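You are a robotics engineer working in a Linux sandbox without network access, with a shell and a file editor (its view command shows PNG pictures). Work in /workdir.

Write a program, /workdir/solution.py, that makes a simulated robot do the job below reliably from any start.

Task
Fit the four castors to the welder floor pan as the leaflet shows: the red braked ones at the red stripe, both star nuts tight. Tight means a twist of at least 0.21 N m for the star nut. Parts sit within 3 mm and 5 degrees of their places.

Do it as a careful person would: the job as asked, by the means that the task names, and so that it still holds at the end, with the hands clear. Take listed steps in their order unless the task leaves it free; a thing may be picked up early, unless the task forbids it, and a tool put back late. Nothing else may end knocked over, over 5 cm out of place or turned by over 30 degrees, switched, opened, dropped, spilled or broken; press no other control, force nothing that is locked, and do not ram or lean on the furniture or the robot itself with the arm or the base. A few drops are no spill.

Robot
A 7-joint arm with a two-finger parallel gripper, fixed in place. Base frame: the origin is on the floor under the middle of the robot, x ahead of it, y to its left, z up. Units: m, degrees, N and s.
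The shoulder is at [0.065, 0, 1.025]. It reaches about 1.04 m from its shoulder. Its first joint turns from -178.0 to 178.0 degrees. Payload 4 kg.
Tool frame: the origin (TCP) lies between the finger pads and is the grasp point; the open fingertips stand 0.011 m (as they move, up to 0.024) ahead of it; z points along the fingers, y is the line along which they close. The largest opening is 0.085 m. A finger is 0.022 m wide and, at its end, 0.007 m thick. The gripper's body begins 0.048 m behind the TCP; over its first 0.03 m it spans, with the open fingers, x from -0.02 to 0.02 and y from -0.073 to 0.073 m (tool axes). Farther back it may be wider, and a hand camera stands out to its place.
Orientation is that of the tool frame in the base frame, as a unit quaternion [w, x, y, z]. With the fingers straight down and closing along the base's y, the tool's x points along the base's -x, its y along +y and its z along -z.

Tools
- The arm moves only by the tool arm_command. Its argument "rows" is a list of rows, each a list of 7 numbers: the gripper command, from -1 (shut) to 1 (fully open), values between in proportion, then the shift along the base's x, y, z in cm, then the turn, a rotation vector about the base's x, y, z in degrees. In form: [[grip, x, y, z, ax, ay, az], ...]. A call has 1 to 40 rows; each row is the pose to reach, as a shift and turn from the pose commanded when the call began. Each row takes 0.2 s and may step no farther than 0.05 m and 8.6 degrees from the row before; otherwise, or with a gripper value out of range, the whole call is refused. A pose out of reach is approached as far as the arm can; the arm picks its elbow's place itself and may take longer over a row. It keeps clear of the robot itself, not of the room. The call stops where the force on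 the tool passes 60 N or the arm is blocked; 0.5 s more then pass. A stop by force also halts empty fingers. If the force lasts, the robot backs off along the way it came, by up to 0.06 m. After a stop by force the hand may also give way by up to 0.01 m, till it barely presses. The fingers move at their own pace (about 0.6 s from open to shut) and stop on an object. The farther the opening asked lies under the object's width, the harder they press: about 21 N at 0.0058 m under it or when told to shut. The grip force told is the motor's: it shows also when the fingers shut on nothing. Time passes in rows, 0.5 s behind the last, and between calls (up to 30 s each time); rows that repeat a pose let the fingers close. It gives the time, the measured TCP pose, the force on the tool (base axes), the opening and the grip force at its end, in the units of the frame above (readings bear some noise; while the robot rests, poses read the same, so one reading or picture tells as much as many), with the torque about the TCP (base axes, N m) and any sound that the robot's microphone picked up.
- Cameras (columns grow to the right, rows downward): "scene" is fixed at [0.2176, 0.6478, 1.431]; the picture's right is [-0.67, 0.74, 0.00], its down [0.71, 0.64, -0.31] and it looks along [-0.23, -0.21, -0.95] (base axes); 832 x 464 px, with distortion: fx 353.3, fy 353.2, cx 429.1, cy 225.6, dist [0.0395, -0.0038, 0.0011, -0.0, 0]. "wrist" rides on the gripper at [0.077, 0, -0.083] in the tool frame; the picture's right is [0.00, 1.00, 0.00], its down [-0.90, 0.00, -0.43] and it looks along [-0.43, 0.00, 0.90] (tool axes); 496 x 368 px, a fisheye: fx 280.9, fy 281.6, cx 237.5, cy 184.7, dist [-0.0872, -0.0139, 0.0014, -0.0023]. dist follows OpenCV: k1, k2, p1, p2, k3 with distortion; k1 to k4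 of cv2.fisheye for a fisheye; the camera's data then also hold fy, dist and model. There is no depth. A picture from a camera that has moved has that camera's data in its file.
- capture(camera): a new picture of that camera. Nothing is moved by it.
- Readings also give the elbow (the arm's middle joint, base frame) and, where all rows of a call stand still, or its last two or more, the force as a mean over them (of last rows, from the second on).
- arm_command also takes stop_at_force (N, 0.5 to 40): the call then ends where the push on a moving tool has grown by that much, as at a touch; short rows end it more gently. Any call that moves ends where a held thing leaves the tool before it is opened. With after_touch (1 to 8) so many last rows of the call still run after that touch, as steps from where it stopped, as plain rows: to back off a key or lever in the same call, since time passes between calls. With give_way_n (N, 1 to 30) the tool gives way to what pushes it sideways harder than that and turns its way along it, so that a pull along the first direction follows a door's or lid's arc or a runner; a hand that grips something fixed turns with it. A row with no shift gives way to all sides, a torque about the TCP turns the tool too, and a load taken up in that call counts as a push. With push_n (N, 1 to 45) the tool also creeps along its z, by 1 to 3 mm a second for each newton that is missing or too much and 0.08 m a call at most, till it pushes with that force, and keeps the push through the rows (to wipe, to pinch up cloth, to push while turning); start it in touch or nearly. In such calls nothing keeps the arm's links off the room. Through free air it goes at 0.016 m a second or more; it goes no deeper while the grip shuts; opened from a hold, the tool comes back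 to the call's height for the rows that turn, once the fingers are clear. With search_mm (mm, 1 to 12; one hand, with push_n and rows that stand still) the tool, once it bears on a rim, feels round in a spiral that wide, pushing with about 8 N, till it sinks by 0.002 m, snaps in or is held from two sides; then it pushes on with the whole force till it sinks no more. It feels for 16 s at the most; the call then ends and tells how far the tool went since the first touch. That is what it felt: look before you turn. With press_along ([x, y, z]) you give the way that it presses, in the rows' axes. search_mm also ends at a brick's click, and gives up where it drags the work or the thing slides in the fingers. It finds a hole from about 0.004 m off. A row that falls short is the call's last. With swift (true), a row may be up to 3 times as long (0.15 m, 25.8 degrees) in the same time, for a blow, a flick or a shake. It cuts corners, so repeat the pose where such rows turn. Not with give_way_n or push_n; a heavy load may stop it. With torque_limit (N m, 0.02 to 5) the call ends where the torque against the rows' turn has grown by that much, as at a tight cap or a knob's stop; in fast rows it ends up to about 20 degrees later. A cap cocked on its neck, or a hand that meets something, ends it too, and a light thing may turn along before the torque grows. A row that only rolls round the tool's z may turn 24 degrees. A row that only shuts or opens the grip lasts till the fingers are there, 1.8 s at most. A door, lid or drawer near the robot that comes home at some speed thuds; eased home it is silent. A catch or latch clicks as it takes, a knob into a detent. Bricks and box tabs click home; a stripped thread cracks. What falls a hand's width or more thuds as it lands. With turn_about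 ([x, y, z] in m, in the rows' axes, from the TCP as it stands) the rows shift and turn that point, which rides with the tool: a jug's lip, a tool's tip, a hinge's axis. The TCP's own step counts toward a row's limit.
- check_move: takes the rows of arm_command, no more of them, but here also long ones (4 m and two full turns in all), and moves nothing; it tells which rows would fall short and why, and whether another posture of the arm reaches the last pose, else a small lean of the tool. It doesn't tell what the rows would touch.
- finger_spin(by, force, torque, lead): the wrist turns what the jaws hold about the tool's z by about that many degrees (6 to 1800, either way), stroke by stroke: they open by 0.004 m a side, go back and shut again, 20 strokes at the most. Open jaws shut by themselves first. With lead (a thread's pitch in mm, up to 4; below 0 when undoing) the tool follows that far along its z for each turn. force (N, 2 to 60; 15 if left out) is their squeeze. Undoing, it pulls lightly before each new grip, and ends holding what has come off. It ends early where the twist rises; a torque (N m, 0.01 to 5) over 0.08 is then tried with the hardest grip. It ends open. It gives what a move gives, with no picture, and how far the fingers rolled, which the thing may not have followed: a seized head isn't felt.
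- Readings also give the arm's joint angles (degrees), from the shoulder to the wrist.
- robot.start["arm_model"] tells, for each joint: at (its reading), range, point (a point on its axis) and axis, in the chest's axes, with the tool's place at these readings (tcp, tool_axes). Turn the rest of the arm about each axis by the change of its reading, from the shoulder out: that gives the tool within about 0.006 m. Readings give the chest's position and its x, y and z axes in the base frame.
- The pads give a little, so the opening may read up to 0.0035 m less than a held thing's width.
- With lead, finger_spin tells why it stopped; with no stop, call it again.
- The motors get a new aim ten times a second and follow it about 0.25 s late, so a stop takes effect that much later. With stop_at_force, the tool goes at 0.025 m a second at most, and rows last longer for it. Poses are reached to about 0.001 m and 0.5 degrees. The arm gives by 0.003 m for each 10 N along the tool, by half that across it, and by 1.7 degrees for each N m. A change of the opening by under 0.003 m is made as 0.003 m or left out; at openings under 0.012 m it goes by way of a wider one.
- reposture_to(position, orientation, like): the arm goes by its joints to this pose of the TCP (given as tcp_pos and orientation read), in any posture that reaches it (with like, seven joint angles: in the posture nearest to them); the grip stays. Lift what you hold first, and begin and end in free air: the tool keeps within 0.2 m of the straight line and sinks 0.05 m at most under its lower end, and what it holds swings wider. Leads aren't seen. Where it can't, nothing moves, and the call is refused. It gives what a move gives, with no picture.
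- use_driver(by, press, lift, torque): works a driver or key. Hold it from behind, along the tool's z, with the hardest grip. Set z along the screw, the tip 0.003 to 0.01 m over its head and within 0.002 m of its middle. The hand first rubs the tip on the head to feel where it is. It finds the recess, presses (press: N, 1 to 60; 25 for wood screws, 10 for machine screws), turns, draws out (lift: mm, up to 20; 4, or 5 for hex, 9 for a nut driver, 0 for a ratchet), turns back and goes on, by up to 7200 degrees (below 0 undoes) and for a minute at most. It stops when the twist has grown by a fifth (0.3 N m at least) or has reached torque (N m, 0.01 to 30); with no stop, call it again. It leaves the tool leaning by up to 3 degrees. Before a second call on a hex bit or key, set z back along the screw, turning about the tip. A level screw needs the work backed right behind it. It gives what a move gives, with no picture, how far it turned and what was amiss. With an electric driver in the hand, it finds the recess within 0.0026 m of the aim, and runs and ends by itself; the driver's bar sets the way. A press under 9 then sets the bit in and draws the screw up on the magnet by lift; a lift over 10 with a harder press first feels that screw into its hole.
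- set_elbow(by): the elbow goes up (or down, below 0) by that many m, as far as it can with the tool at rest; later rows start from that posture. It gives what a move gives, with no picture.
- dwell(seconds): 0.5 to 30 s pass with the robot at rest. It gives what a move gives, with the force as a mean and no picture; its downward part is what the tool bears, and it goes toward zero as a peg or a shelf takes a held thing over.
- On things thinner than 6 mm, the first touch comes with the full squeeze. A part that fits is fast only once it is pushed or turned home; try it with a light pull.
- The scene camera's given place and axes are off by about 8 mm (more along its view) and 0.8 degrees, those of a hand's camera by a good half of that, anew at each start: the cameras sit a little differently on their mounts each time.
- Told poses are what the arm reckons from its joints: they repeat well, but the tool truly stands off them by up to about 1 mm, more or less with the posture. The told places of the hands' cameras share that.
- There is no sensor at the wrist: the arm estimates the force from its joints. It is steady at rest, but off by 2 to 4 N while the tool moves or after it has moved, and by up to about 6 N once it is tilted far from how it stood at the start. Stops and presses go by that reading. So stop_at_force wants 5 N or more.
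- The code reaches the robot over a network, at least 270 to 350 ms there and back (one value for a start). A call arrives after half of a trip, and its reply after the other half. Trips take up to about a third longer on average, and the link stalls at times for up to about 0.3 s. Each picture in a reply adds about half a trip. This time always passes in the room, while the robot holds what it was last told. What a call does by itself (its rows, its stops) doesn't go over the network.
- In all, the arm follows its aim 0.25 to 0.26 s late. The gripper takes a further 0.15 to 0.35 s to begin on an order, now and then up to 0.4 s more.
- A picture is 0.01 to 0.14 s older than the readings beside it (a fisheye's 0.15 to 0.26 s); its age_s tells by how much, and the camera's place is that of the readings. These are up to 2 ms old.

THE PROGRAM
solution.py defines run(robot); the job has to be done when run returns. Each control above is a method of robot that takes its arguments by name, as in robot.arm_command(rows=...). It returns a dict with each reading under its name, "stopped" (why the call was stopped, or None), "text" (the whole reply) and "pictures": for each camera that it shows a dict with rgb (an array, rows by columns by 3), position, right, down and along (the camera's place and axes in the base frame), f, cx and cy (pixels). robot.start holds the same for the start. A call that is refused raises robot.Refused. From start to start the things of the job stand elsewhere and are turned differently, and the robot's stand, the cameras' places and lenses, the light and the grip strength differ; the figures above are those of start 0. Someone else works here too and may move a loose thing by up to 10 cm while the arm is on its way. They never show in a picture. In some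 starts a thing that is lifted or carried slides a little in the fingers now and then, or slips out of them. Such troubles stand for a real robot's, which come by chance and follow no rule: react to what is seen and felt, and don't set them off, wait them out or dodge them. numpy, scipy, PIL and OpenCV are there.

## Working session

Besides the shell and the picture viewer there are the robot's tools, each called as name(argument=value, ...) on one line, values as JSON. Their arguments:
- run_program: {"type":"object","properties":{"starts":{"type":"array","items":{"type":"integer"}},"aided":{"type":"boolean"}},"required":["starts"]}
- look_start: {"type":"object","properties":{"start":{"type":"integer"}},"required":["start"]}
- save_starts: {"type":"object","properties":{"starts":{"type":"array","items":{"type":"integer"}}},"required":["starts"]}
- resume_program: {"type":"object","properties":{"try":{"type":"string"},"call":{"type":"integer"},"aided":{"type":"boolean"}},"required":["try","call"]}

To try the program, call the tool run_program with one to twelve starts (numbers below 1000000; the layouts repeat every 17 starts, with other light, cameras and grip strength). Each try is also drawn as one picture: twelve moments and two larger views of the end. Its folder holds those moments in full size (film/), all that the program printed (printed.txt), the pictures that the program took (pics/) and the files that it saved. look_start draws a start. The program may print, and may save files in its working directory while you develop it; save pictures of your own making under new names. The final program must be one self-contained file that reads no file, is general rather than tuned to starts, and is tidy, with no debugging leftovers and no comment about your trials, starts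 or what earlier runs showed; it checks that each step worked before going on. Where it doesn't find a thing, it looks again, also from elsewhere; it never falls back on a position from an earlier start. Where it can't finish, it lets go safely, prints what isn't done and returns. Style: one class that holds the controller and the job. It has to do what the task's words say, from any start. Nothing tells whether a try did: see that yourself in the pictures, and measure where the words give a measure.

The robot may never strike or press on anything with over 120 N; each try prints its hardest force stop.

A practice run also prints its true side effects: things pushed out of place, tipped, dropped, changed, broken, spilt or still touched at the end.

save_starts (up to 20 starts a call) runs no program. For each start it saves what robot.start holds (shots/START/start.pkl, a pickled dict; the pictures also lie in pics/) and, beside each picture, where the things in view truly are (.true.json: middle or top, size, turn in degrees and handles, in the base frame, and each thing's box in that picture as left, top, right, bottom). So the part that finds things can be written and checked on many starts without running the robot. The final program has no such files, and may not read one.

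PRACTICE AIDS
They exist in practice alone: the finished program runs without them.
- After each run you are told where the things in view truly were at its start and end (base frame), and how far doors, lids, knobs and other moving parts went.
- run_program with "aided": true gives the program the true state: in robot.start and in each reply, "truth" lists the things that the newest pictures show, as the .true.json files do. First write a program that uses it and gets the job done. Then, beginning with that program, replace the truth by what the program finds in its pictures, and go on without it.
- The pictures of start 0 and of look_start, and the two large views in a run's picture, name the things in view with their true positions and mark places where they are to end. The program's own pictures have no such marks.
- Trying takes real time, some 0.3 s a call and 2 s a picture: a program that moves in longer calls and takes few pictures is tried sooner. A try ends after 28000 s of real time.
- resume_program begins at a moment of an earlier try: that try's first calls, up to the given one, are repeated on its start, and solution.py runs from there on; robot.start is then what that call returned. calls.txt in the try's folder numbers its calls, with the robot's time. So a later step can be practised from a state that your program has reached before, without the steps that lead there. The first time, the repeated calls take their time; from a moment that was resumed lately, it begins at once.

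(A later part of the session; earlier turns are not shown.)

```bash
cd /workdir && cat src/a_head.py
```

```text
"""Fits four castors to the welder floor pan, in the order of the leaflet.

Braked castors (at the red stripe), plain castors, clamp bars, washers, star nuts.
Things are found by matching solid models to colour maps and measured by fitting their
edges in the wrist camera, whose mount is first calibrated on the pan's markings.
Lengths are in m (shapes of parts in mm), angles in degrees, poses are 4 x 4 matrices.
"""
import itertools
from types import SimpleNamespace

import cv2
import numpy as np
from scipy import ndimage
from scipy.optimize import least_squares
from scipy.spatial.transform import Rotation

MM = 0.001
UP = np.array([0.0, 0.0, 1.0])

SHOULDER = np.array([0.065, 0.0, 1.025])
HAND_LENGTH = 0.3095                    # wrist centre to TCP
UPPER_ARM, FOREARM = 0.421, 0.314
WRIST_RANGE = (0.265, 0.722)            # usable distance of the wrist from the shoulder
MOST_LEAN = 45                          # of the hand
LEAST_BEND = 10                         # of the wrist, which may flip over when it is straight
CAMERA_IN_TOOL = np.array([0.077, 0.0, -0.083])
CAMERA_AXES = Rotation.from_euler("zy", [90, -25.5], degrees=True).as_matrix().T
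FULL_OPENING = 0.085
BENCH_GUESS = 0.73                      # replaced by the measured height
CELL = 0.005                            # of the bench map, which spans the arm's reach
MAP_HALF = 1.1

PAN_TOP, STUD_TOP = 0.020, 0.053        # above the pan's foot
STUD_X, SEAT_Y = 0.090, 0.066           # the stripe is at the pan's -x end
PLATE, BOSS, WASHER, NUT = 0.0025, 0.017, 0.002, 0.013
REST_TOP, REST_SPAN = 0.015, 0.029
PIN = 0.006
MOST_TILT = 120                         # of a fallen part
PITCH, THREAD = 0.00125, 0.0075         # of the studs; a nut runs down by the thread's length

TONES = ("shade", "warmth", "blueness")
TONE_MIX = np.array([(1 / 3, 1 / 3, 1 / 3), (1.3, -1.3, 0), (0, -1.3, 1.3)])
CASTORS = ("braked castor", "plain castor")
ORDER = CASTORS + ("clamp bar", "washer", "star nut")
FORK, WHEEL, TREAD, PLATE_SIDE = 0.030, 0.020, 0.0497, 0.050    # widths by which a castor may be held
WIDTHS = {"clamp bar": 0.026, "washer": 0.024, "star nut": 0.0275}
PLAY = 0.016                            # extra opening with which the fingers pass a part
NUT_PLAY = 0.012                        # the same between two strokes on a nut
HOVER = 0.055                           # height over a grasp from which the part is measured
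TURN_STEP = 7.5                         # the most that the hand turns in a row
SWEEP = 45                              # of a stroke on a nut; longer ones drag the pan along
TIGHT = 0.21                            # N m
BAR_DRAG = 2.0                          # tightening drags a bar round by about this much
RUN_DOWN, MOST_STROKES = 46, 86         # strokes on a nut before it can be tight, and in all
CRUISE = 0.10                           # a height over the bench that clears all the parts
CLEARANCE = 0.025                       # between a carried part and what it passes over
LEAST_DETAIL = 2e5                      # pixels per square metre in which parts can be made out
MOST_STEPS, MOST_SETBACKS = 70, 14


# ---------------------------------------------------------------- geometry

def frame(position=(0, 0, 0), yaw=0.0, pitch=0.0, roll=0.0):
    pose = np.eye(4)
    pose[:3, :3] = Rotation.from_euler("ZYX", [yaw, pitch, roll], degrees=True).as_matrix()
    pose[:3, 3] = position
    return pose


def tool_frame(position, heading, lean=0.0):
    """Fingers down, camera behind the heading; lean tips the wrist towards the heading."""
    return frame(position, heading, 180.0 + lean)


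def shifted(pose, by):
    return frame(by) @ pose


def place(pose, points):
    return points @ pose[:3, :3].T + pose[:3, 3]


def yaw_of(pose):
    return np.degrees(np.arctan2(-pose[0, 1], pose[1, 1]))


def lean_of(tool):
    return np.degrees(np.arctan2(tool[2, 0], -tool[2, 2]))


def tilt_of(pose):
    return np.degrees(np.arccos(np.clip(pose[2, 2], -1, 1)))


def wrap(angle, period=360.0):
    return (angle + period / 2) % period - period / 2


def direction(angle):
    return np.array([np.cos(np.radians(angle)), np.sin(np.radians(angle)), 0.0])


def azimuth(position):
    return np.degrees(np.arctan2(position[1] - SHOULDER[1], position[0] - SHOULDER[0]))


def radius(position):
    return np.hypot(position[0] - SHOULDER[0], position[1] - SHOULDER[1])


def apart(one, other):
    return np.linalg.norm(one[:2, 3] - other[:2, 3])


def ramp(value, zero, one):
    return np.clip((value - zero) / (one - zero), 0, 1)


def fingertip(opening):
    """How far the fingertips stand ahead of the TCP."""
    return 0.057 * np.sqrt(1 - (opening / 0.114 - 0.103) ** 2) - 0.0327


# ---------------------------------------------------------------- shapes (given in mm)

def box(xs, ys, zs):
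    return np.array(list(itertools.product(xs, ys, zs)), float) * MM


def lattice(xs, ys, zs, step=8):
    return box(*(np.linspace(a, b, int(np.ceil((b - a) / step)) + 1) for a, b in (xs, ys, zs)))


def drum(size, zs, x=0, y=0):
    turn = np.radians(np.arange(0, 360, 18))
    return np.array([(x + size * np.cos(a), y + size * np.sin(a), z) for a in turn for z in zs]) * MM


def axle_drum(size, ys):
    return drum(size, ys, 14, 41)[:, [0, 2, 1]]


def rim(size, zs, x=0, y=0, inward=False, count=32):
    """Edge samples round a circle: x, y, outward normal, lower and upper height."""
    turn = np.arange(count) * 2 * np.pi / count
    sign = -1 if inward else 1
    return np.array([((x + size * np.cos(a)) * MM, (y + size * np.sin(a)) * MM,
                      sign * np.cos(a), sign * np.sin(a), zs[0] * MM, zs[1] * MM) for a in turn])


def border(xs, ys, zs, step, corner):
    """Edge samples along a rectangle, without its corners."""
    def along(a, b):
        count = max(1, int((b - a - 2 * corner) / step))
        return a + corner + (np.arange(count) + 0.5) * (b - a - 2 * corner) / count
    rows = [(x, y, 0, n) for y, n in zip(ys, (-1, 1)) for x in along(*xs)]
    rows += [(x, y, n, 0) for x, n in zip(xs, (-1, 1)) for y in along(*ys)]
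    return np.array([(x * MM, y * MM, nx, ny, zs[0] * MM, zs[1] * MM) for x, y, nx, ny in rows])


def castor_model(body, tyre, pedal):
    """x runs along the trail, from the middle of the plate's underside."""
    corners = list(itertools.product((-20, 20), repeat=2))
    plate = np.vstack([drum(5, (0, PLATE / MM), x, y) for x, y in corners])
    base = [(body, plate), (body, drum(18, (3, 11)))] + [(body, box((20, 48), (-9.5, 9.5), (10, 13)))] * pedal
    legs = [np.vstack([box((-12, 14), ys, (11,)), axle_drum(7, ys)]) for ys in ((-14, -11), (11, 14))]
    pieces = base + [("any", leg) for leg in legs]
    pieces += [(tyre, np.vstack([axle_drum(23.5, (-10, 10)), axle_drum(25, (-4, 4))]))]
    for side, leg in zip((-1, 1), legs):
        pieces += [("any", axle_drum(15, (10 * side,)), (0, side, 0)), ("any", leg, (0, side, 0))]
    pieces += [(*piece, -UP) for piece in base]
    edges = [border((-25, 25), (-25, 25), (0, PLATE / MM), 1.2, 5)]
    edges += [rim(3, (0, PLATE / MM), x, y, inward=True, count=14) for x, y in corners]
    edges += [rim(5, (0, PLATE / MM), x, y, count=24)[[k + 2, k + 3, k + 4]]
              for (x, y), k in zip(corners, (12, 6, 18, 0))]
    return SimpleNamespace(pieces=pieces, edges=np.vstack(edges), key=tyre, heart=(0.014, 0, 0.041), key_z=0.048,
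                           blob=0.018, period=360, height=0.066, screens=slice(1, None),
                           rests=[(0, 0), (69, 0), (-108, 0), (0, 98), (0, -98)])


def all_models():
    """Each model has coloured convex pieces in the order of drawing, edge samples, a key colour (in a blob of
    a certain size, at key_z), a heart, the period of its turn, the pieces that may screen its edges, and the
    pitch and roll of the ways in which it may come to rest."""
    stripe, slot_x = ((-57.95, -34.92), (-95.07, 95.07)), (-9.2, 46.48)
    slots = [(slot_x, (13.34 * k - 0.94, 13.34 * k + 3.62)) for k in range(-4, 5)]
    top = (PAN_TOP / MM,) * 2
    pan = SimpleNamespace(
        pieces=[("grey", box((-130, 130), (-100, 100), (0, top[0]))), ("red", box(*stripe, top))]
        + [("any", box(slot_x, (-55, 58), top))]
        + [("any", drum(4, (top[0], STUD_TOP / MM), x)) for x in (-STUD_X / MM, STUD_X / MM)],
        edges=np.vstack([border((-130, 130), (-100, 100), (0, top[0]), 6, 3), border(*stripe, top, 4, 2)]
                        + [border(*slot, top, 7, 2) for slot in slots]),
        key="red", heart=(0, 0, PAN_TOP), key_z=PAN_TOP, blob=0.02, period=360, height=PAN_TOP, screens=slice(3, 5))
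    bar = SimpleNamespace(
        pieces=[("yellow", box((-45.5, 45.5), (-11, 11), (0, 4))), ("yellow", drum(13, (0, 17))),
                ("dark", drum(3.6, (17,)))],
        edges=np.vstack([border((-45.5, 45.5), (-11, 11), (0, 4), 1.5, 1), rim(4.4, (17, 17), inward=True),
                         rim(13, (17, 17))]),
        key="yellow", heart=(0, 0, 0.0085), key_z=0.008, blob=0.022, period=180, height=BOSS, screens=slice(1, 2),
        rests=[(0, 0)])
    rest = SimpleNamespace(
        pieces=[("wood", box((-50, 50), (-22, 22), (0, 5)))]
        + [("wood", box((x - 6, x + 6), (-22, 22), (5, 15))) for x in (-29, 29)]
        + [("any", drum(13, (16,), x)) for x in (-29, 29)],
        edges=border((-50, 50), (-22, 22), (0, 5), 2, 1),
        key="wood", heart=(0, 0, 0.006), key_z=0.006, blob=0.03, period=180, height=REST_TOP, screens=slice(0))
    washer = SimpleNamespace(
        pieces=[("grey", drum(12, (0, 2)))],
        edges=np.vstack([rim(12, (0, 2), count=64), rim(4.47, (0, 2), inward=True, count=24)]),
        key="grey", heart=(0, 0, 0.001), period=0, height=WASHER, screens=slice(0))
    nut = SimpleNamespace(
        pieces=[("dark", drum(13.4, (0, 13))), ("brass", drum(6.3, (13,)), UP), ("any", drum(4.6, (13,)), UP)],
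        edges=np.vstack([rim(6.27, (13, 13), count=40), rim(4.18, (13, 13), inward=True, count=24)]),
        key="knob", heart=(0, 0, 0.0065), key_z=0.011, blob=0.022, period=0, height=NUT, screens=slice(0),
        rests=[(0, 0), (0, 90)])
    return {"pan": pan, "braked castor": castor_model("grey", "red", True),
            "plain castor": castor_model("dark", "dark", False), "clamp bar": bar,
            "washer rest": rest, "washer": washer, "star nut": nut}


MODELS = all_models()


def hand_points(opening):
    """Points that fill the hand, the camera and the wrist with some room to spare, in the tool's frame."""
    half, tip = opening / MM / 2, fingertip(opening) / MM
    finger = np.vstack([lattice((-11, 11), (half, half + 8), (tip - 38, tip)),
                        lattice((-11, 11), (half, half + 15), (tip - 40, tip - 18)),
                        lattice((-19, 19), (half, half + 33), (-75, tip - 36))])
    upper = [((-58, 40), (-40, 40), (-115, -75)), ((62, 98), (-22, 22), (-105, -75)),
             ((-45, 80), (-45, 45), (-160, -125)), ((-65, 65), (-65, 65), (-370, -220))]
    return np.vstack([finger, finger * (1, -1, 1), lattice((-20, 20), (-45, 45), (-78, -48))]
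                     + [lattice(*ranges, step=22) for ranges in upper])


def hand_solids(opening):
    """The hand as the wrist camera sees it, in the tool's frame."""
    half, tip = opening / MM / 2, fingertip(opening) / MM
    link = [lattice((-12, 12), (half + 10, half + 33), (tip - 52, tip - 45)), lattice((-14, 14), (20, 73), (-100, -95))]
    finger = [lattice((-11, 11), (half, half + 8), (tip - 38, tip)), np.vstack(link),
              lattice((-11, 11), (half, half + 11), (tip - 50, tip - 24)),
              lattice((-19, 19), (half, half + 18), (-90, tip - 47))]
    return finger + [piece * (1, -1, 1) for piece in finger] + [box((-20, 20), (-45, 45), (-90, -62))]


# ---------------------------------------------------------------- pictures

def project(view, points):
    """Pixel places of points in the base frame."""
    seen = (points - view.position) @ view.axes.T
    x, y, z = seen[..., 0], seen[..., 1], seen[..., 2]
    k = view.dist
    if view.fisheye:
        r = np.hypot(x, y) + 1e-12
        angle = np.minimum(np.arctan2(r, z), 1.3)
        scale = angle * np.polyval([k[3], k[2], k[1], k[0], 1], angle ** 2) / r
        x, y = x * scale, y * scale
    else:
        x, y = np.clip(x / np.maximum(z, 1e-3), -2.2, 2.2), np.clip(y / np.maximum(z, 1e-3), -2.2, 2.2)
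        r2 = x * x + y * y
        scale = np.polyval([k[4], k[1], k[0], 1], r2)
        x, y = (x * scale + 2 * k[2] * x * y + k[3] * (r2 + 2 * x * x),
                y * scale + k[2] * (r2 + 2 * y * y) + 2 * k[3] * x * y)
    return np.stack([view.focal[0] * x + view.centre[0], view.focal[1] * y + view.centre[1]], -1)


def sample(image, pixels, how=cv2.INTER_LINEAR):
    pixels = pixels.astype(np.float32)
    return cv2.remap(image, pixels[..., 0], pixels[..., 1], how)


def remount(view, mount):
    """Sets the camera's place from its told place and the error of its mount."""
    view.position = view.told_position + mount[:3] @ view.told_axes
    view.axes = Rotation.from_rotvec(mount[3:]).as_matrix() @ view.told_axes


def clear_pixels(view):
    """1 where the picture shows the room, 0 at the hand and outside the lens."""
    clear = np.ones(view.rgb.shape[:2], np.uint8)
    if view.fisheye:
        rows, columns = np.indices(clear.shape)
        clear[np.hypot(columns - view.centre[0], rows - view.centre[1]) > 0.88 * view.focal[0]] = 0
        clear[cover(view, [place(view.tool, piece) for piece in hand_solids(view.opening)]) > 0] = 0
    return cv2.erode(clear, np.ones((5, 5), np.uint8), borderValue=0).astype(np.float32)


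def bench_colour(rgb):
    """Log colour of the green bench, or None if too little of it shows."""
    r, g, b = np.moveaxis(np.log(cv2.blur(rgb, (3, 3)) + 4.0), -1, 0)
    green = (2 * g - r - b > 0.28) & (g - r > 0.15) & (g - b > -0.05) & (g > 3.7)
    return np.array([np.median(c[green]) for c in (r, g, b)]) if green.mean() > 0.02 else None


def colour_maps(rgb, bench):
    """How well each pixel fits each colour (0 to 1), and its tones, with the bench as the reference."""
    logs = np.log(cv2.GaussianBlur(rgb.astype(np.float32), (0, 0), 0.6) + 4) - np.float32(bench + [0.31, 0, 0.13])
    r, g, b = np.moveaxis(logs, -1, 0)
    green = ramp(g - r, 0.12, 0.2) * ramp(g - b, -0.03, 0.04) * ramp(g - b, 0.5, 0.35) * ramp(g, -1.0, -0.7)
    light = logs.max(-1) - cv2.blur(green * g, (61, 61)) / (cv2.blur(green, (61, 61)) + 0.02)
    dark = ramp(light, -0.3, -0.6) * (1 - green)
    red = ramp(r - g, 0.35, 0.65) * ramp(g - b, 0.7, 0.45)
    yellow = ramp(g - b, 0.45, 0.7) * ramp(r - g, 0.6, 0.4)
    grey = (1 - green) * ramp(light, -0.75, -0.45) * ramp(r - b, 0.25, 0.12)
    wood = ramp(r - b, 0.15, 0.27) * ramp(g - b, 0.6, 0.42) * ramp(r - g, 0.45, 0.3) * ramp(g - b, 0.05, 0.13)
    brass = ramp(r - b, 0.1, 0.35) * ramp(r - g, 0.6, 0.4) * ramp(light, -0.9, -0.6)
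    r, g, b = np.moveaxis(np.sqrt((rgb + 4.0) / np.exp(bench)).astype(np.float32), -1, 0)
    dusky = (1 - green) * (1 - red) * (1 - yellow) * ramp(light, -0.05, -0.4)
< truncated lines 310-367 >
...lots[canvas] == k for k in range(len(colours))] + [(near > 0) & (canvas == 0)]
            template = np.dstack(parts)[y:y + high, x:x + wide].astype(np.float32)
            shares = np.sqrt(template.sum((0, 1)) + 1)
            template /= shares * shares.sum()
            window = np.s_[y:y + high + 2 * slack, x:x + wide + 2 * slack]
            total = total + weight * cv2.matchTemplate(signed[window], template, cv2.TM_CCORR)
            seen = seen + weight * cv2.matchTemplate(clear[window], template.sum(-1), cv2.TM_CCORR)
        scores = total / np.maximum(seen, shown * sum(layer[3] for layer in layers))
        row, column = np.unravel_index(np.argmax(scores), scores.shape)
        if scores[row, column] > best[0]:
            best = (float(scores[row, column]), shifted(pose, [(column - slack) * step, (row - slack) * step, 0]))
    return best


def heart_of(model, pose):
    return place(pose, np.array(model.heart))


def foot_of(model, pose):
    return np.vstack(solids(model, pose))[:, 2].min()


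def turns_of(pose, angles):
    return [frame(pose[:3, 3], angle) @ shifted(pose, -pose[:3, 3]) for angle in angles]


def best_views(views, point, count):
    """The views that show the point best."""
    patch = level_grid(point, point[2], 2, 0.012)
    worth = [sample(v.clear, project(v, patch)).mean() ** 3 * sharpness(v, point) for v in views]
    order = np.argsort(worth)[::-1][:count]
    return [views[k] for k in order if worth[k] > 0.15 * max(worth)]


def recognise(views, model, pose, span):
    """Matches a model of unknown turn near a place: coarsely, then finely."""
    step = 0.005 if model is MODELS["pan"] else model.blob / 9 if model.period else 0.001
    _, pose = match(views, model, turns_of(pose, np.arange(0, model.period or 1, 10)), span, step)
    return match(views, model, turns_of(pose, np.arange(-8, 9, 2) if model.period else [0]), 3 * step, step / 2)


def identify(views, model, spot, floors):
    """Matches a part that may lie anyhow near a spot: first its ways to rest, then any height and tilt."""
    laxer = {"grey": "shiny", "dark": "dusky"}
    pieces = [(laxer.get(colour, colour), *rest) for colour, *rest in model.pieces]
    model = SimpleNamespace(**{**vars(model), "pieces": pieces, "key": laxer.get(model.key, model.key)})
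    tries = []
    for floor, (pitch, roll) in itertools.product(floors, model.rests):
        pose = frame(spot, 0, pitch, roll) @ frame(np.negative(model.heart))
        pose = shifted(pose, (floor - foot_of(model, pose)) * UP)
        yaws = range(0, 360, 15) if model.period or roll else [0]
        poses = [frame(spot, yaw) @ shifted(pose, -spot) for yaw in yaws]
        tries.append(match(views, model, poses, 0.042, model.blob / 10, 0.7))
    tries.sort(key=lambda entry: -entry[0])
    return max((refine(views, model, pose, min(floors)) for _, pose in tries[:3]), key=lambda entry: entry[0])


def refine(views, model, pose, floor):
    """Climbs to the best match above the floor by ever smaller changes of height and turn."""
    for size in (1, 1, 1, 1, 0.5, 0.5, 0.5, 0.25, 0.25):
        heart = heart_of(model, pose)
        steps = np.vstack([np.zeros(4), np.eye(4), -np.eye(4)]) * size * (0.004, 8, 8, 8)
        poses = [frame(heart + rise * UP, *turn) @ shifted(pose, -heart) for rise, *turn in steps]
        poses = [shifted(other, max(0, floor - 0.002 - foot_of(model, other)) * UP) for other in poses
                 if tilt_of(other) < MOST_TILT]
        score, pose = match(views, model, poses, 0.004, model.blob / 22, 0.7)
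    return score, pose


def edge_points(view, model, pose):
    """The model's edge samples as the view shows them, in the model's frame.

    Of a wall that faces the camera, the upper or the lower edge may show: both are listed, as twins."""
    x, y, nx, ny, low, high = model.edges.T
    eye = place(np.linalg.inv(pose), view.position)
    low = np.where(nx * (eye[0] - x) + ny * (eye[1] - y) > 0, low, high)
    upper, lower, walls = np.c_[x, y, high], np.c_[x, y, low], np.flatnonzero(low < high)
    numbers = np.r_[np.arange(len(x)), walls]
    return np.vstack([upper, lower[walls]]), np.vstack([lower, upper[walls]]), numbers


def find_edges(view, model, pose, span):
    """For each edge sample, the nearest strong colour step across it, within span pixels."""
    points, twins, numbers = edge_points(view, model, pose)
    normals = np.c_[model.edges[numbers, 2:4], 0 * numbers]
    pixels = project(view, place(pose, points))
    along = project(view, place(pose, points + 1e-4 * np.cross(UP, normals))) - pixels
    along /= np.linalg.norm(along, axis=1, keepdims=True)
    across = np.c_[-along[:, 1], along[:, 0]]
    offsets = np.arange(-span - 1.5, span + 1.55, 0.25)
    line = pixels[:, None] + across[:, None] * offsets[None, :, None]
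    profile = sum(sample(view.light, line + k * along[:, None], cv2.INTER_CUBIC) for k in (-1, 0, 1)) / 3
    profile = profile / (profile.mean(1, keepdims=True).clip(0) + 0.15) ** 0.65 @ TONE_MIX.T * 0.38
    steps = np.linalg.norm(profile[:, 8:] - profile[:, :-8], axis=-1)
    offsets = offsets[4:-4]
    peak = np.argmax((steps * np.exp(-0.5 * (offsets / (1.2 * span)) ** 2))[:, 2:-2], 1) + 2
    before, at, after = (steps[np.arange(len(peak)), peak + k] for k in (-2, 0, 2))
    bend = np.minimum(before - 2 * at + after, -1e-6)
    offset = offsets[peak] + 0.5 * np.clip(0.5 * (before - after) / bend, -1, 1)
    shown = sample(view.clear, line).min(1) > 0.5
    for screen in solids(model, pose)[model.screens]:
        higher = screen[:, 2].max() - pose[2, 3] > points[:, 2] + 0.002
        for probe in (points + 0.0012 * normals, points + 0.0002 * normals):
            shown &= ~higher | (sample(cover(view, [screen]), project(view, place(pose, probe))[None])[0] < 0.5)
    good = shown & (at > 0.06) & (at >= before) & (at >= after)
    return SimpleNamespace(view=view, points=np.stack([points[good], twins[good]]), across=across[good],
                           pixels=(pixels + across * offset[:, None])[good], weights=ramp(at[good], 0.0, 0.25),
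                           numbers=numbers[good], shown=len(set(numbers[shown])))


def edge_errors(found, pose):
    own, twin = ((project(found.view, place(pose, found.points)) - found.pixels) * found.across).sum(-1)
    return np.where(np.abs(own) < np.abs(twin), own, twin) * found.weights


def cover(view, pieces):
    """1 where the view shows any of the given point sets' hulls."""
    canvas = np.zeros(view.rgb.shape[:2], np.uint8)
    for points in pieces:
        cv2.fillConvexPoly(canvas, cv2.convexHull(np.rint(project(view, points)).astype(np.int32)), 1)
    return canvas.astype(np.float32)


def solids(model, pose):
    return [place(pose, piece[1]) for piece in model.pieces]


def without(view, pieces):
    """The view with these solids blanked out."""
    return SimpleNamespace(**{**vars(view), "clear": view.clear * outside(view, pieces)})


def bleached(view, pieces, level):
    """The view with every colour's share set to a level where these solids are."""
    free = outside(view, pieces)
    maps = {colour: level + free * (share - level) for colour, share in view.maps.items()}
    return SimpleNamespace(**{**vars(view), "maps": maps})


def outside(view, pieces):
    return 1 - cv2.dilate(cover(view, pieces), np.ones((5, 5), np.uint8))


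def nudged(pose, change):
    """The pose moved (m) and turned (radians) in its own axes."""
    step = frame(change[:3])
    step[:3, :3] = Rotation.from_rotvec(change[3:]).as_matrix()
    return pose @ step


def fit(views, model, pose, spread, spans=(4, 2.5, 1.5, 1.2)):
    """Fits a model's edges; spread is the doubt about x, y, z (mm) and the three turns (degrees).

    Gives the pose, the share of the edge samples in view that agree with it, and the strength of these."""
    spread = np.r_[np.multiply(spread[:3], MM), np.radians(spread[3:])]
    change = np.zeros(6)
    for span in spans:
        now = nudged(pose, change * spread)
        found = [find_edges(view, model, now, span) for view in views]

        def errors(values):
            tried = nudged(pose, values * spread)
            pixels = np.concatenate([edge_errors(f, tried) for f in found]) / (0.3 * span)
            return np.r_[0.5 * np.sign(pixels) * np.sqrt(np.log1p(pixels ** 2)), values]
        change = least_squares(errors, change, diff_step=None, x_scale=1.0, max_nfev=25).x
    pose = nudged(pose, change * spread)
    strengths = np.zeros((len(found), len(model.edges)))
    for row, f in zip(strengths, found):
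        np.maximum.at(row, f.numbers, f.weights * (np.abs(edge_errors(f, pose)) < 0.8 * f.weights))
    return pose, np.count_nonzero(strengths) / max(1, sum(f.shown for f in found)), np.sum(strengths ** 2)


def fit_level(view, model, pose, doubt, turn):
    """Fits a part that lies level at a known height, trying ever more turned starts; doubt is in mm, turn in degrees."""
    spread = (doubt, doubt, 0.02, 0.02, 0.02, turn if model.period else 0.02)
    starts = turns_of(pose, sorted(range(-42, 43, 6), key=abs) if model.period else [0])
    return bettered(fit([view], model, pose, spread, (2.5, 1.5, 1.2)), (fit([view], model, s, spread) for s in starts), 0.65)


def bettered(first, others, enough):
    """The first fit, unless another is clearly stronger; no more are made once enough of the edges agree."""
    best = first
    while best[1] < enough and (other := next(others, None)):
        best = max(best, other, key=lambda entry: entry[2])
    return best if best[2] > 1.2 * first[2] + 5 else first


def make_view(picture, opening, mount, bench):
    """A picture with its camera's data, its colour maps and the tool pose that goes with it."""
    u, _, v = np.linalg.svd(np.array([picture["right"], picture["down"], picture["along"]], float))
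    view = SimpleNamespace(
        rgb=picture["rgb"], tool=frame(picture["position"]), opening=opening, told_axes=u @ v,
        told_position=np.array(picture["position"], float), fisheye=picture.get("model") == "fisheye",
        focal=(picture["f"], picture.get("fy", picture["f"])), centre=(picture["cx"], picture["cy"]),
        dist=np.array(picture.get("dist", np.zeros(5)), float))
    view.tool[:3, :3] = view.told_axes.T @ CAMERA_AXES
    view.tool = view.tool @ frame(-CAMERA_IN_TOOL)
    remount(view, mount)
    view.clear = clear_pixels(view)
    view.maps = colour_maps(view.rgb, bench)
    view.light = np.float32(np.minimum(view.rgb / np.exp(bench), 2.2) ** 1.4)     # a scale in which blur hardly shifts edges
    return view


def bench_grid(z):
    return level_grid(SHOULDER, z, round(MAP_HALF / CELL), CELL)


def cells_of(points):
    """Columns and rows of points in the bench map."""
    return np.rint((points[..., :2] - SHOULDER[:2] + MAP_HALF) / CELL).clip(0, 2 * MAP_HALF / CELL).astype(np.int32)


def at_cells(chart, points):
    cells = cells_of(points)
    return chart[cells[..., 1], cells[..., 0]]


def grown(chart, by):
    size = 2 * round(by / CELL) + 1
    return cv2.dilate(chart, cv2.getStructuringElement(cv2.MORPH_ELLIPSE, (size, size)))


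def relief(pieces):
    """A bench map of the heights of the solids' tops; 0 where there is none."""
    chart = np.zeros((2 * round(MAP_HALF / CELL) + 1,) * 2, np.float32)
    for points in sorted((p for p in pieces if np.ptp(p[:, 2]) > 1e-6), key=lambda p: p[:, 2].max()):
        cv2.fillConvexPoly(chart, cv2.convexHull(cells_of(points)), float(points[:, 2].max()))
    return chart


def bench_colours(views, z):
    """Maps of where some view shows the bench's green, and of where it is bare: green or its yellow line."""
    pixels = [project(view, bench_grid(z)) for view in views]
    green, yellow = (np.max([sample(v.maps[c] * v.clear, p) for v, p in zip(views, pixels)], 0) > 0.6
                     for c in ("green", "yellow"))
    green = ndimage.binary_opening(green, iterations=2)
    return green, ndimage.binary_opening(ndimage.binary_closing(green | yellow), iterations=2)


def bench_plan(green, z):
    """Maps of the bench's top and of what lies past its ends, and the way across it."""
    grid = bench_grid(z)
    labels = ndimage.label(ndimage.binary_dilation(green, iterations=4))[0] * green
    spots = grid[labels == np.argmax(np.bincount(labels[green]))] - SHOULDER

    def near_edge(angle):
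        counts, depths = np.histogram(spots @ direction(angle), np.arange(0.05, 0.6, 0.002))
        steps = ndimage.gaussian_filter1d(counts.astype(float), 2.5, order=1)
        return steps.max(), depths[steps.argmax()], angle
    _, depth, angle = max(map(near_edge, np.arange(0.25, 360, 0.5)))
    across, along = direction(angle), direction(angle + 90)
    lengthwise, (first, last) = (grid - SHOULDER) @ along, np.percentile(spots @ along, [0.5, 99.5])
    ends = (lengthwise < first - 0.005) | (lengthwise > last + 0.005)
    return SimpleNamespace(top=~ends & ((grid - SHOULDER) @ across > depth - 0.005), ends=ends, across=across)


def mosaic(views, colour, grid):
    """A colour's map on a grid of points, each view weighted by its sharpness."""
    total, seen = 0.0, 1e-6
    for view in views:
        pixels = project(view, grid)
        weight = sample(view.clear, pixels) * sharpness(view, grid) ** 2
        total, seen = total + weight * sample(view.maps[colour], pixels), seen + weight
    return (total / seen).astype(np.float32)


def rings(views, middle, span):
    """Places round a middle and level with it where a washer seems to lie, each with its score, the best first."""
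    grid = level_grid(middle, middle[2] + WASHER, round(span / MM) + 15, MM)
    tones = np.dstack([mosaic(views, colour, grid) for colour in TONES])
    grey, scores = mosaic(views, "grey", grid), 0
    for angle in range(0, 360, 15):
        offsets = [np.rint(size * direction(angle)[:2]).astype(int) for size in (2, 7, 10, 14)]
        steps = np.linalg.norm(np.diff([np.roll(tones, offset, (0, 1)) for offset in offsets], axis=0), axis=-1)
        scores += ramp(np.minimum(steps[0], steps[2]) - steps[1], -0.02, 0.06) * np.roll(grey, offsets[1], (0, 1)) / 24
    scores = cv2.GaussianBlur(scores, (0, 0), 1.5)
    peaks = (scores == ndimage.maximum_filter(scores, 21)) & (scores > 0.2) & (np.abs(grid - middle).max(-1) <= span)
    return sorted(zip(scores[peaks], map(frame, grid[peaks] - WASHER * UP)), key=lambda entry: -entry[0])


def candidates(views, model, z, where, count, doubt=0.0):
    """Places where the model's key colour is densest, less the doubt about each."""
    grid, size = bench_grid(z + model.key_z), model.blob / CELL
    share = mosaic(views, model.key, grid)
    dense = cv2.GaussianBlur(share, (0, 0), 0.4 * size) - 0.8 * cv2.GaussianBlur(share, (0, 0), 2.0 * size)
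    peaks = (dense == ndimage.maximum_filter(dense, 7)) & (dense > 0.15) & where
    order = np.argsort((doubt - dense)[peaks])[:count]
    return [frame(point - model.key_z * UP) for point in grid[peaks][order]]
```

```bash
cd /workdir && sed -n 308,370p src/a_head.py; cat src/b_ctrl.py
```

```text
    r, g, b = np.moveaxis(np.sqrt((rgb + 4.0) / np.exp(bench)).astype(np.float32), -1, 0)
    dusky = (1 - green) * (1 - red) * (1 - yellow) * ramp(light, -0.05, -0.4)
    return {"green": green, "shiny": 1 - 0.3 * green, "dusky": dusky, "dark": dark * (1 - red), "red": red, "yellow": yellow, "grey": grey,
            "wood": wood, "brass": brass, "knob": np.maximum(dark * (1 - red), brass),
            "shade": (r + g + b) / 3, "warmth": 1.3 * (r - g), "blueness": 1.3 * (b - g)}


def level_grid(middle, z, cells, step):
    """Points of a level square; the first index runs along y, the second along x."""
    x, y = np.meshgrid(*[np.arange(-cells, cells + 1) * step] * 2)
    return np.stack([middle[0] + x, middle[1] + y, np.full_like(x, z)], -1)


def sharpness(view, points):
    """The weight of a view at these points: pixels per area of a level surface."""
    rays = view.position - points
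    return view.focal[0] ** 2 * np.maximum(rays[..., 2], 0) / np.linalg.norm(rays, axis=-1) ** 3


def draw(view, model, pose, middle, cells, step):
    """The model's pieces as the view would show them on a level grid round the middle."""
    canvas = np.zeros((2 * cells + 1,) * 2, np.uint8)
    for number, (_, points, *facing) in enumerate(model.pieces, 1):
        if facing and (pose[:3, :3] @ facing[0]) @ (view.position - pose[:3, 3]) < 0.015:
            continue
        rays = place(pose, points) - view.position
        flat = view.position[:2] + rays[:, :2] * ((middle[2] - view.position[2]) / rays[:, 2:]) - middle[:2]
        outline = cv2.convexHull(np.rint((flat / step + cells) * 16).astype(np.int32))
        cv2.fillConvexPoly(canvas, outline, number, shift=4)
    return canvas


def match(views, model, poses, span, step, shown=0.5):
    """The best of the poses, each shifted by up to span, and how well it fits (up to 1).

    The score sinks where the views show less than the given share of the model."""
    names = [piece[0] for piece in model.pieces]
    colours = sorted(set(names) - {"any"})
    slots = np.array([-1] + [colours.index(n) if n != "any" else -1 for n in names])
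    middle, slack = np.mean([heart_of(model, pose) for pose in poses], 0), int(round(span / step))
    extent = max(np.hypot(*piece[1][:, :2].T).max() for piece in model.pieces)
    cells = int((1.1 * extent + 0.8 * model.height) / step) + 4
    grid = level_grid(middle, middle[2], cells + slack, step)
    halo = np.ones((2 * max(2, int(0.003 / step)) + 1,) * 2, np.uint8)
    layers = []
    for view in views:
        pixels = project(view, grid)
        clear = sample(view.clear, pixels)
        maps = [sample(view.maps[c], pixels) for c in colours]
        own = np.max([m for c, m in zip(colours, maps) if c in (names[0], model.key) and c != "shiny"], 0)
        signed = np.dstack([(2 * m - 1) * clear for m in maps + [1 - own]])
        layers.append((view, signed, clear, sharpness(view, middle)))
    best = (-1.0, poses[0])
    for pose in poses:
        total, seen = 0.0, 0.0
        for view, signed, clear, weight in layers:
            canvas = draw(view, model, pose, middle, cells, step)
            near = cv2.dilate(canvas, halo)
            x, y, wide, high = cv2.boundingRect(near)
            parts = [slots[canvas] == k for k in range(len(colours))] + [(near > 0) & (canvas == 0)]
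            template = np.dstack(parts)[y:y + high, x:x + wide].astype(np.float32)
            shares = np.sqrt(template.sum((0, 1)) + 1)
            template /= shares * shares.sum()


# ---------------------------------------------------------------- the arm's reach

def wrist_of(tool):
    return tool[:3, 3] - HAND_LENGTH * tool[:3, 2]


def stretch(tool):
    return np.linalg.norm(wrist_of(tool) - SHOULDER)


def bend_of(tool):
    """How far the hand is bent down from the line of the forearm, with the elbow up."""
    reach = stretch(tool)
    droop = np.arccos(np.clip((reach ** 2 + FOREARM ** 2 - UPPER_ARM ** 2) / (2 * reach * FOREARM), -1, 1))
    slope = np.arcsin((wrist_of(tool) - SHOULDER)[2] / reach) - droop
    return np.degrees(np.arcsin(tool[:3, 2] @ (np.sin(slope) * direction(azimuth(wrist_of(tool))) - np.cos(slope) * UP)))


def twist_of(tool):
    """About the last joint's angle: 0 with the camera on the far side of the hand."""
    return wrap(yaw_of(tool) - azimuth(wrist_of(tool)) + 180)


def drawn_in(tool, limit=0.69):
    """The pose, moved along the line from the shoulder until it is well within reach."""
    outward = direction(azimuth(tool[:3, 3]))
    for _ in range(80):
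        if stretch(tool) > limit:
            tool = shifted(tool, -0.005 * outward)
        elif stretch(tool) < WRIST_RANGE[0] + 0.03 or bend_of(tool) < LEAST_BEND:
            tool = shifted(tool, 0.005 * outward)
    return tool


def aimed(point, distance, twist, lean):
    """A tool pose from which the wrist camera looks at the point."""
    tool = tool_frame(point, azimuth(point) + twist - 180, lean)
    return drawn_in(tool @ frame(-distance * CAMERA_AXES[2] - CAMERA_IN_TOOL))


def swung(tool, position, most):
    """The pose taken to another place with the twist of the wrist unchanged and a lean of at most so much."""
    heading = yaw_of(tool) + azimuth(position) - azimuth(tool[:3, 3])
    return tool_frame(position, heading, np.clip(lean_of(tool), -most, most))


def at_height(pose, z):
    return shifted(pose, (z - pose[2, 3]) * UP)


def grips(name, underneath):
    """Ways to hold a part that has this much room under it, the least leaning first.

    The hand leans only about the line of closing, so that the pads stay flat on the part.
    A castor is held by its fork; held by its tread it swings, which will do for fetching it."""
    flat = name == "washer" and underneath < WASHER
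    for lean in sorted(range(-20, 21, 5) if flat else range(-MOST_LEAN, MOST_LEAN + 1, 5), key=abs):
        for heading in range(0, 360, 90 if name in CASTORS else 15):
            square = heading % 180 == 0
            if name in CASTORS:
                width, steady, cost = (FORK, True, 0) if square else (TREAD, False, 2)
                tool = tool_frame((0.008, 0, 0.0375) if square else (0.014, 0, 0.0445), heading, lean)
                tool = tool @ frame((0, 0, -0.0045))
            else:
                width, steady, cost = WIDTHS[name], True, 0.7 * (name == "clamp bar" and not square)
                lowest = {"clamp bar": 0.002 if square else 0.0055, "star nut": 0.002,
                          "washer": max(-0.006, 0.0004 - underneath)}[name]
                aside = 0.008 * np.sign(lean) if flat else 0.005 * np.clip(lean / 20, -1, 1)
                tool = tool_frame((0, 0, lowest + (0.011 - abs(aside)) * np.sin(np.radians(abs(lean)))), heading, lean)
                tool = tool @ frame((aside, 0, -fingertip(width)))
            yield SimpleNamespace(tool=tool, width=width, steady=steady, cost=cost + (lean / 25) ** 2 + abs(lean) / 25)


def righting_grips(name, pose, floor):
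    """Ways to take a part that lies askew, each with the way it then hangs and the lean and twists to set it down at.

    A castor swings upright under its wheel. What lies on its side is tipped most of the way back; where there is
    no room for that, it is first only moved and laid across the arm, a castor also by the edges of its plate."""
    model, tilt = MODELS[name], tilt_of(pose)
    heart, yaw = heart_of(model, pose), yaw_of(pose)
    hanging = frame(heart, yaw) @ frame(np.negative(model.heart))

    def ways(headings, width, past, price, change=0, cost=0, aim=heart, twists=range(-90, 91, 45)):
        for heading, lean in itertools.product(headings, range(-MOST_LEAN, MOST_LEAN + 1, 5)):
            tool = tool_frame(aim, heading, lean) @ frame((0, 0, past - fingertip(width)))
            tool = shifted(tool, max(0, floor + 0.0025 - lowest_tip(tool, width)) * UP)
            if abs(lean + change) <= MOST_LEAN:
                yield SimpleNamespace(tool=tool, width=width, hold=np.linalg.inv(tool) @ hanging, end=lean + change,
                                      twists=twists, cost=cost + price * (lean ** 2 + (lean + change) ** 2) / 2000)
    if name in CASTORS and abs(pose[2, 1]) < 0.6:
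        yield from ways((yaw, yaw + 180), WHEEL, -0.015, 2 + tilt / 20)
        yield from ways((yaw + 90, yaw + 270) if tilt < 30 else (), TREAD, 0.008, 4)
    elif tilt < 40:
        yield from ways((yaw, yaw + 180) if model.period else (), WIDTHS[name], 0.003, 1)
        yield from ways(range(0, 360, 15), WIDTHS[name], 0.003, 1, cost=3)
    else:
        hanging, top = pose, np.degrees(np.arctan2(pose[1, 2], pose[0, 2]))
        width, past, change = (TREAD, 0.008, min(tilt - 15, 80)) if name in CASTORS else (WIDTHS[name], 0.004, 60)
        yield from ways([top], width, past, 1, -change)
        yield from ways([top + 180], width, past, 1, change)
        yield from ways((top, top + 180), width, 0.6 * past, 4, cost=8, twists=(-90, 90))
        if name in CASTORS:
            plate = place(pose, -0.005 * UP)
            yield from ways((top, top + 180), PLATE_SIDE, 0.002, 6, cost=10, aim=plate, twists=(-90, 90))
        else:
            yield from ways((top + 90, top + 270), model.height, past, 4, cost=10, twists=(0,))


def lowest_tip(tool, opening):
    return place(tool, np.array([(x, 0, fingertip(opening)) for x in (-0.011, 0.011)]))[:, 2].min()


def seats(name):
    """Where the two parts of a kind belong, in the pan's frame."""
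    if name in CASTORS:
        x = -STUD_X if name == "braked castor" else STUD_X
        return [frame((x, side * SEAT_Y, PAN_TOP), side * 90) for side in (-1, 1)]
    z = PAN_TOP + PLATE + {"clamp bar": 0, "washer": BOSS, "star nut": BOSS + WASHER}[name]
    return [frame((side * STUD_X, 0, z), 90 + BAR_DRAG) for side in (-1, 1)]


def alike(name, pose):
    """Poses in which the part looks the same."""
    return turns_of(pose, np.arange(0, 360, MODELS[name].period or 15))


def turning_grip(lean):
    """The hold on a star nut that sits on its washer, with the nut in the middle of the pads."""
    slope = np.sin(np.radians(lean))
    return tool_frame((0, 0, 0.002 + 0.003 * slope), 0, lean) @ frame((0.004 * slope, 0, -fingertip(WIDTHS["star nut"])))


def bears(felt):
    """Whether the torques felt in the strokes show, beyond their noise, a nut that stands more than is asked."""
    latest = np.array(felt[RUN_DOWN:])[::-1]
    beyond = np.maximum(latest - TIGHT, 0)
    return bool(np.any((np.cumsum(latest - 0.05) > 0.4) & (np.cumsum(beyond > 0) >= 2) & (np.cumsum(beyond) > 0.08)))


def new_part(name, pose=None, **more):
    """A loose part has a pose, a held one a hold in the tool's frame, a fitted one a seat in the pan's."""
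    return SimpleNamespace(**{"name": name, "pose": pose, "askew": False, "felt": [], "tight": False, **more})


class CastorFitter:
    """The controller and the job. A step that does not work raises RuntimeError and is tried again."""

    def __init__(self, robot):
        self.robot = robot
        self.mount = np.zeros(6)                # error of the wrist camera's mount
        self.skew = np.zeros(3)                 # from the tool's told place to that which the camera's implies
        self.bench = BENCH_GUESS
        self.tints = {}
        self.pan = None
        self.calibrated = self.astray = False
        self.setbacks = 0
        self.loose, self.fitted, self.misses = [], [], []
        self.held = None
        self.last_held = None                   # where the hand last had a part
        self.outline = None                     # of the bench
        self.foreign = relief([]) > 0           # map of what else lay on it at first
        self.clutter = ~self.foreign            # the same as it is now, with all that is unseen
        self.strange = None                     # the heights of that
        self.note(robot.start)
        self.width = self.opening

    # ------------------------------------------------------------ moving

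    def note(self, reply):
        self.reply = reply
        w, x, y, z = reply["orientation"]
        self.tool = frame(reply["tcp_pos"] + self.skew)
        self.tool[:3, :3] = Rotation.from_quat([x, y, z, w]).as_matrix()
        self.opening = reply["opening"]
        if self.held or self.last_held is None:
            self.last_held = self.tool[:3, 3]

    def send(self, poses, widths=None, **options):
        rows = []
        for pose, width in zip(poses, widths or itertools.repeat(self.width)):
            grip = np.clip(2 * width / FULL_OPENING - 1, -1, 1)
            turn = Rotation.from_matrix(pose[:3, :3] @ self.tool[:3, :3].T).as_rotvec(degrees=True)
            rows.append(np.r_[grip, 100 * (pose[:3, 3] - self.tool[:3, 3]), turn].tolist())
        self.note(self.robot.arm_command(rows=rows, **options))

    def turn_to(self, target):
        """The turn about the vertical that takes the hand to the target within the wrist's range."""
        joint = self.reply["joint angles"][6]
        now = joint + wrap(twist_of(self.tool) - joint)
        change = twist_of(target) - now
        if abs(wrap(change)) < 30:
            change = wrap(change)
        return change + wrap(azimuth(wrist_of(target)) - azimuth(wrist_of(self.tool)))

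    def line(self, target, turn, pace):
        start, lean = self.tool[:3, 3], lean_of(self.tool)
        shift, tip = target[:3, 3] - start, lean_of(target) - lean
        count = int(np.ceil(max(np.linalg.norm(shift) / pace, np.hypot(turn, tip) / TURN_STEP, 1)))
        return [tool_frame(start + shift * k, yaw_of(self.tool) + turn * k, lean + tip * k)
                for k in np.arange(1, count + 1) / count]

    def move(self, target, pace=0.04, rest=0, skim=False, **options):
        """A straight move; pace is the step per row, rest the number of still rows at its end."""
        while True:
            turn = self.turn_to(target)
            poses = self.line(target, turn, pace)
            poses = self.skimming(poses) if skim else poses + [target] * rest
            count = 6 if np.hypot(turn, lean_of(target) - lean_of(self.tool)) > 7 * TURN_STEP else 40
            self.send(poses[:count], **options)
            aim = poses[:count][-1]
            if self.reply["stopped"] or np.linalg.norm(aim[:3, 3] - self.tool[:3, 3]) > 0.008:
                return False
            if abs(wrap(yaw_of(aim) - yaw_of(self.tool))) > 4:
                return False
            if count >= len(poses):
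                return True
            self.raise_elbow()

    def raise_elbow(self):
        """Long turns swing the elbow sideways, towards the wall; this brings it back up."""
        side = direction(azimuth(wrist_of(self.tool)) + 90)
        if abs((np.array(self.reply["elbow"]) - SHOULDER) @ side) > 0.06:
            self.note(self.robot.set_elbow(by=0.3))

    def hub(self, z):
        """A place in the middle of the reach, towards the pan."""
        towards = self.tool if self.pan is None else self.pan
        return np.r_[SHOULDER[:2], z] + 0.5 * direction(azimuth(towards[:3, 3]))

    def unflip(self):
        """A shoulder or a wrist that is flipped over runs into its stops; this brings it back."""
        angles = self.reply["joint angles"]
        if abs(wrap(angles[0] - azimuth(wrist_of(self.tool)))) > 100 or abs(angles[4]) > 110:
            self.move(drawn_in(at_height(self.tool, max(self.tool[2, 3], self.bench + 0.25))), pace=0.02)
            hub = self.hub(self.bench + 0.27)
            x, y, z, w = Rotation.from_matrix(tool_frame(hub, azimuth(hub) - 180)[:3, :3]).as_quat().tolist()
            self.note(self.robot.reposture_to(position=(hub - self.skew).tolist(), orientation=[w, x, y, z],
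                                              like=[float(azimuth(hub)), 25, 0, 80, 0, 75, 0]))

    def settle(self, target, tolerance=0.00025):
        for _ in range(3):
            if np.linalg.norm(target[:3, 3] - self.tool[:3, 3]) < tolerance:
                break
            self.move(target, rest=1)

    def jaws(self, width):
        self.width = width
        self.send([self.tool])

    # ------------------------------------------------------------ looking

    def view_of(self, camera, picture):
        tint = bench_colour(picture["rgb"])
        if tint is not None or camera not in self.tints:
            self.tints[camera] = tint if tint is not None else np.log([80.0, 115.0, 100.0])
        mount = self.mount if camera == "wrist" else np.zeros(6)
        return make_view(picture, self.opening, mount, self.tints[camera])

    def look(self):
        reply = self.robot.capture(camera="wrist")
        view = self.view_of("wrist", reply["pictures"]["wrist"])
        self.skew = view.tool[:3, 3] - reply.get("tcp_pos", self.reply["tcp_pos"])
        self.tool = view.tool
        return view

    def past_hand(self, view):
        """The view without the part that is held."""
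        return without(view, solids(MODELS[self.held.name], view.tool @ self.held.hold)) if self.held else view

    def inland(self, tool):
        """The pose moved towards the pan until the hand is clear of what stands past the bench's ends."""
        for _ in range(20 * (self.outline is not None)):
            if at_cells(self.outline.ends, place(tool, self.hand_and_load())).any():
                tool = at_height(shifted(tool, 0.05 * (self.pan[:3, 3] - tool[:3, 3])), tool[2, 3])
        return tool

    def look_from(self, tool):
        tool = self.inland(tool)
        self.unflip()
        if not self.move(tool, rest=1) and apart(self.tool, tool) > 0.08:
            raise RuntimeError(f"the arm did not get to its lookout ({self.reply['stopped']})")
        self.raise_elbow()
        return self.past_hand(self.look())

    def spot_pan(self, views):
        distance = np.linalg.norm(bench_grid(0)[..., :2] - SHOULDER[:2], axis=-1)
        for guess in candidates(views, MODELS["pan"], self.bench, (distance > 0.25) & (distance < 0.95), 10):
            score, pose = recognise(best_views(views, guess[:3, 3], 2), MODELS["pan"], guess, 0.12)
            if score > 0.72:
                return pose
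        return None

    def calibrate(self, views):
        """Finds the wrist camera's mounting error and the pan's pose from several views of the pan."""
        model, found = MODELS["pan"], []
        for view in views:
            score, pose = recognise([view], model, self.pan, 0.035)
            pose, share, _ = fit([view], model, pose, (5, 5, 8, 1, 1, 2), spans=(4, 3, 2, 1.5))
            if score > 0.6 and share > 0.6:
                found.append(find_edges(view, model, pose, 1.5))
        if len(found) < 3:
            raise RuntimeError("the pan was not seen well enough to calibrate the camera")

        def errors(values):
            pose = frame(values[6:9], np.degrees(values[9]))
            for f in found:
                remount(f.view, values[:6])
            return np.concatenate([edge_errors(f, pose) for f in found] + [values[:6] / 0.01])
        values = np.r_[self.mount, self.pan[:3, 3], np.radians(yaw_of(self.pan))]
        for scale in (5.0, 0.5):
            values = least_squares(errors, values, loss="soft_l1", f_scale=scale, x_scale=1e-3).x
        self.mount, self.pan, self.bench = values[:6], frame(values[6:9], np.degrees(values[9])), values[8]
        for view in views:
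            remount(view, self.mount)
            view.clear = clear_pixels(view)
```

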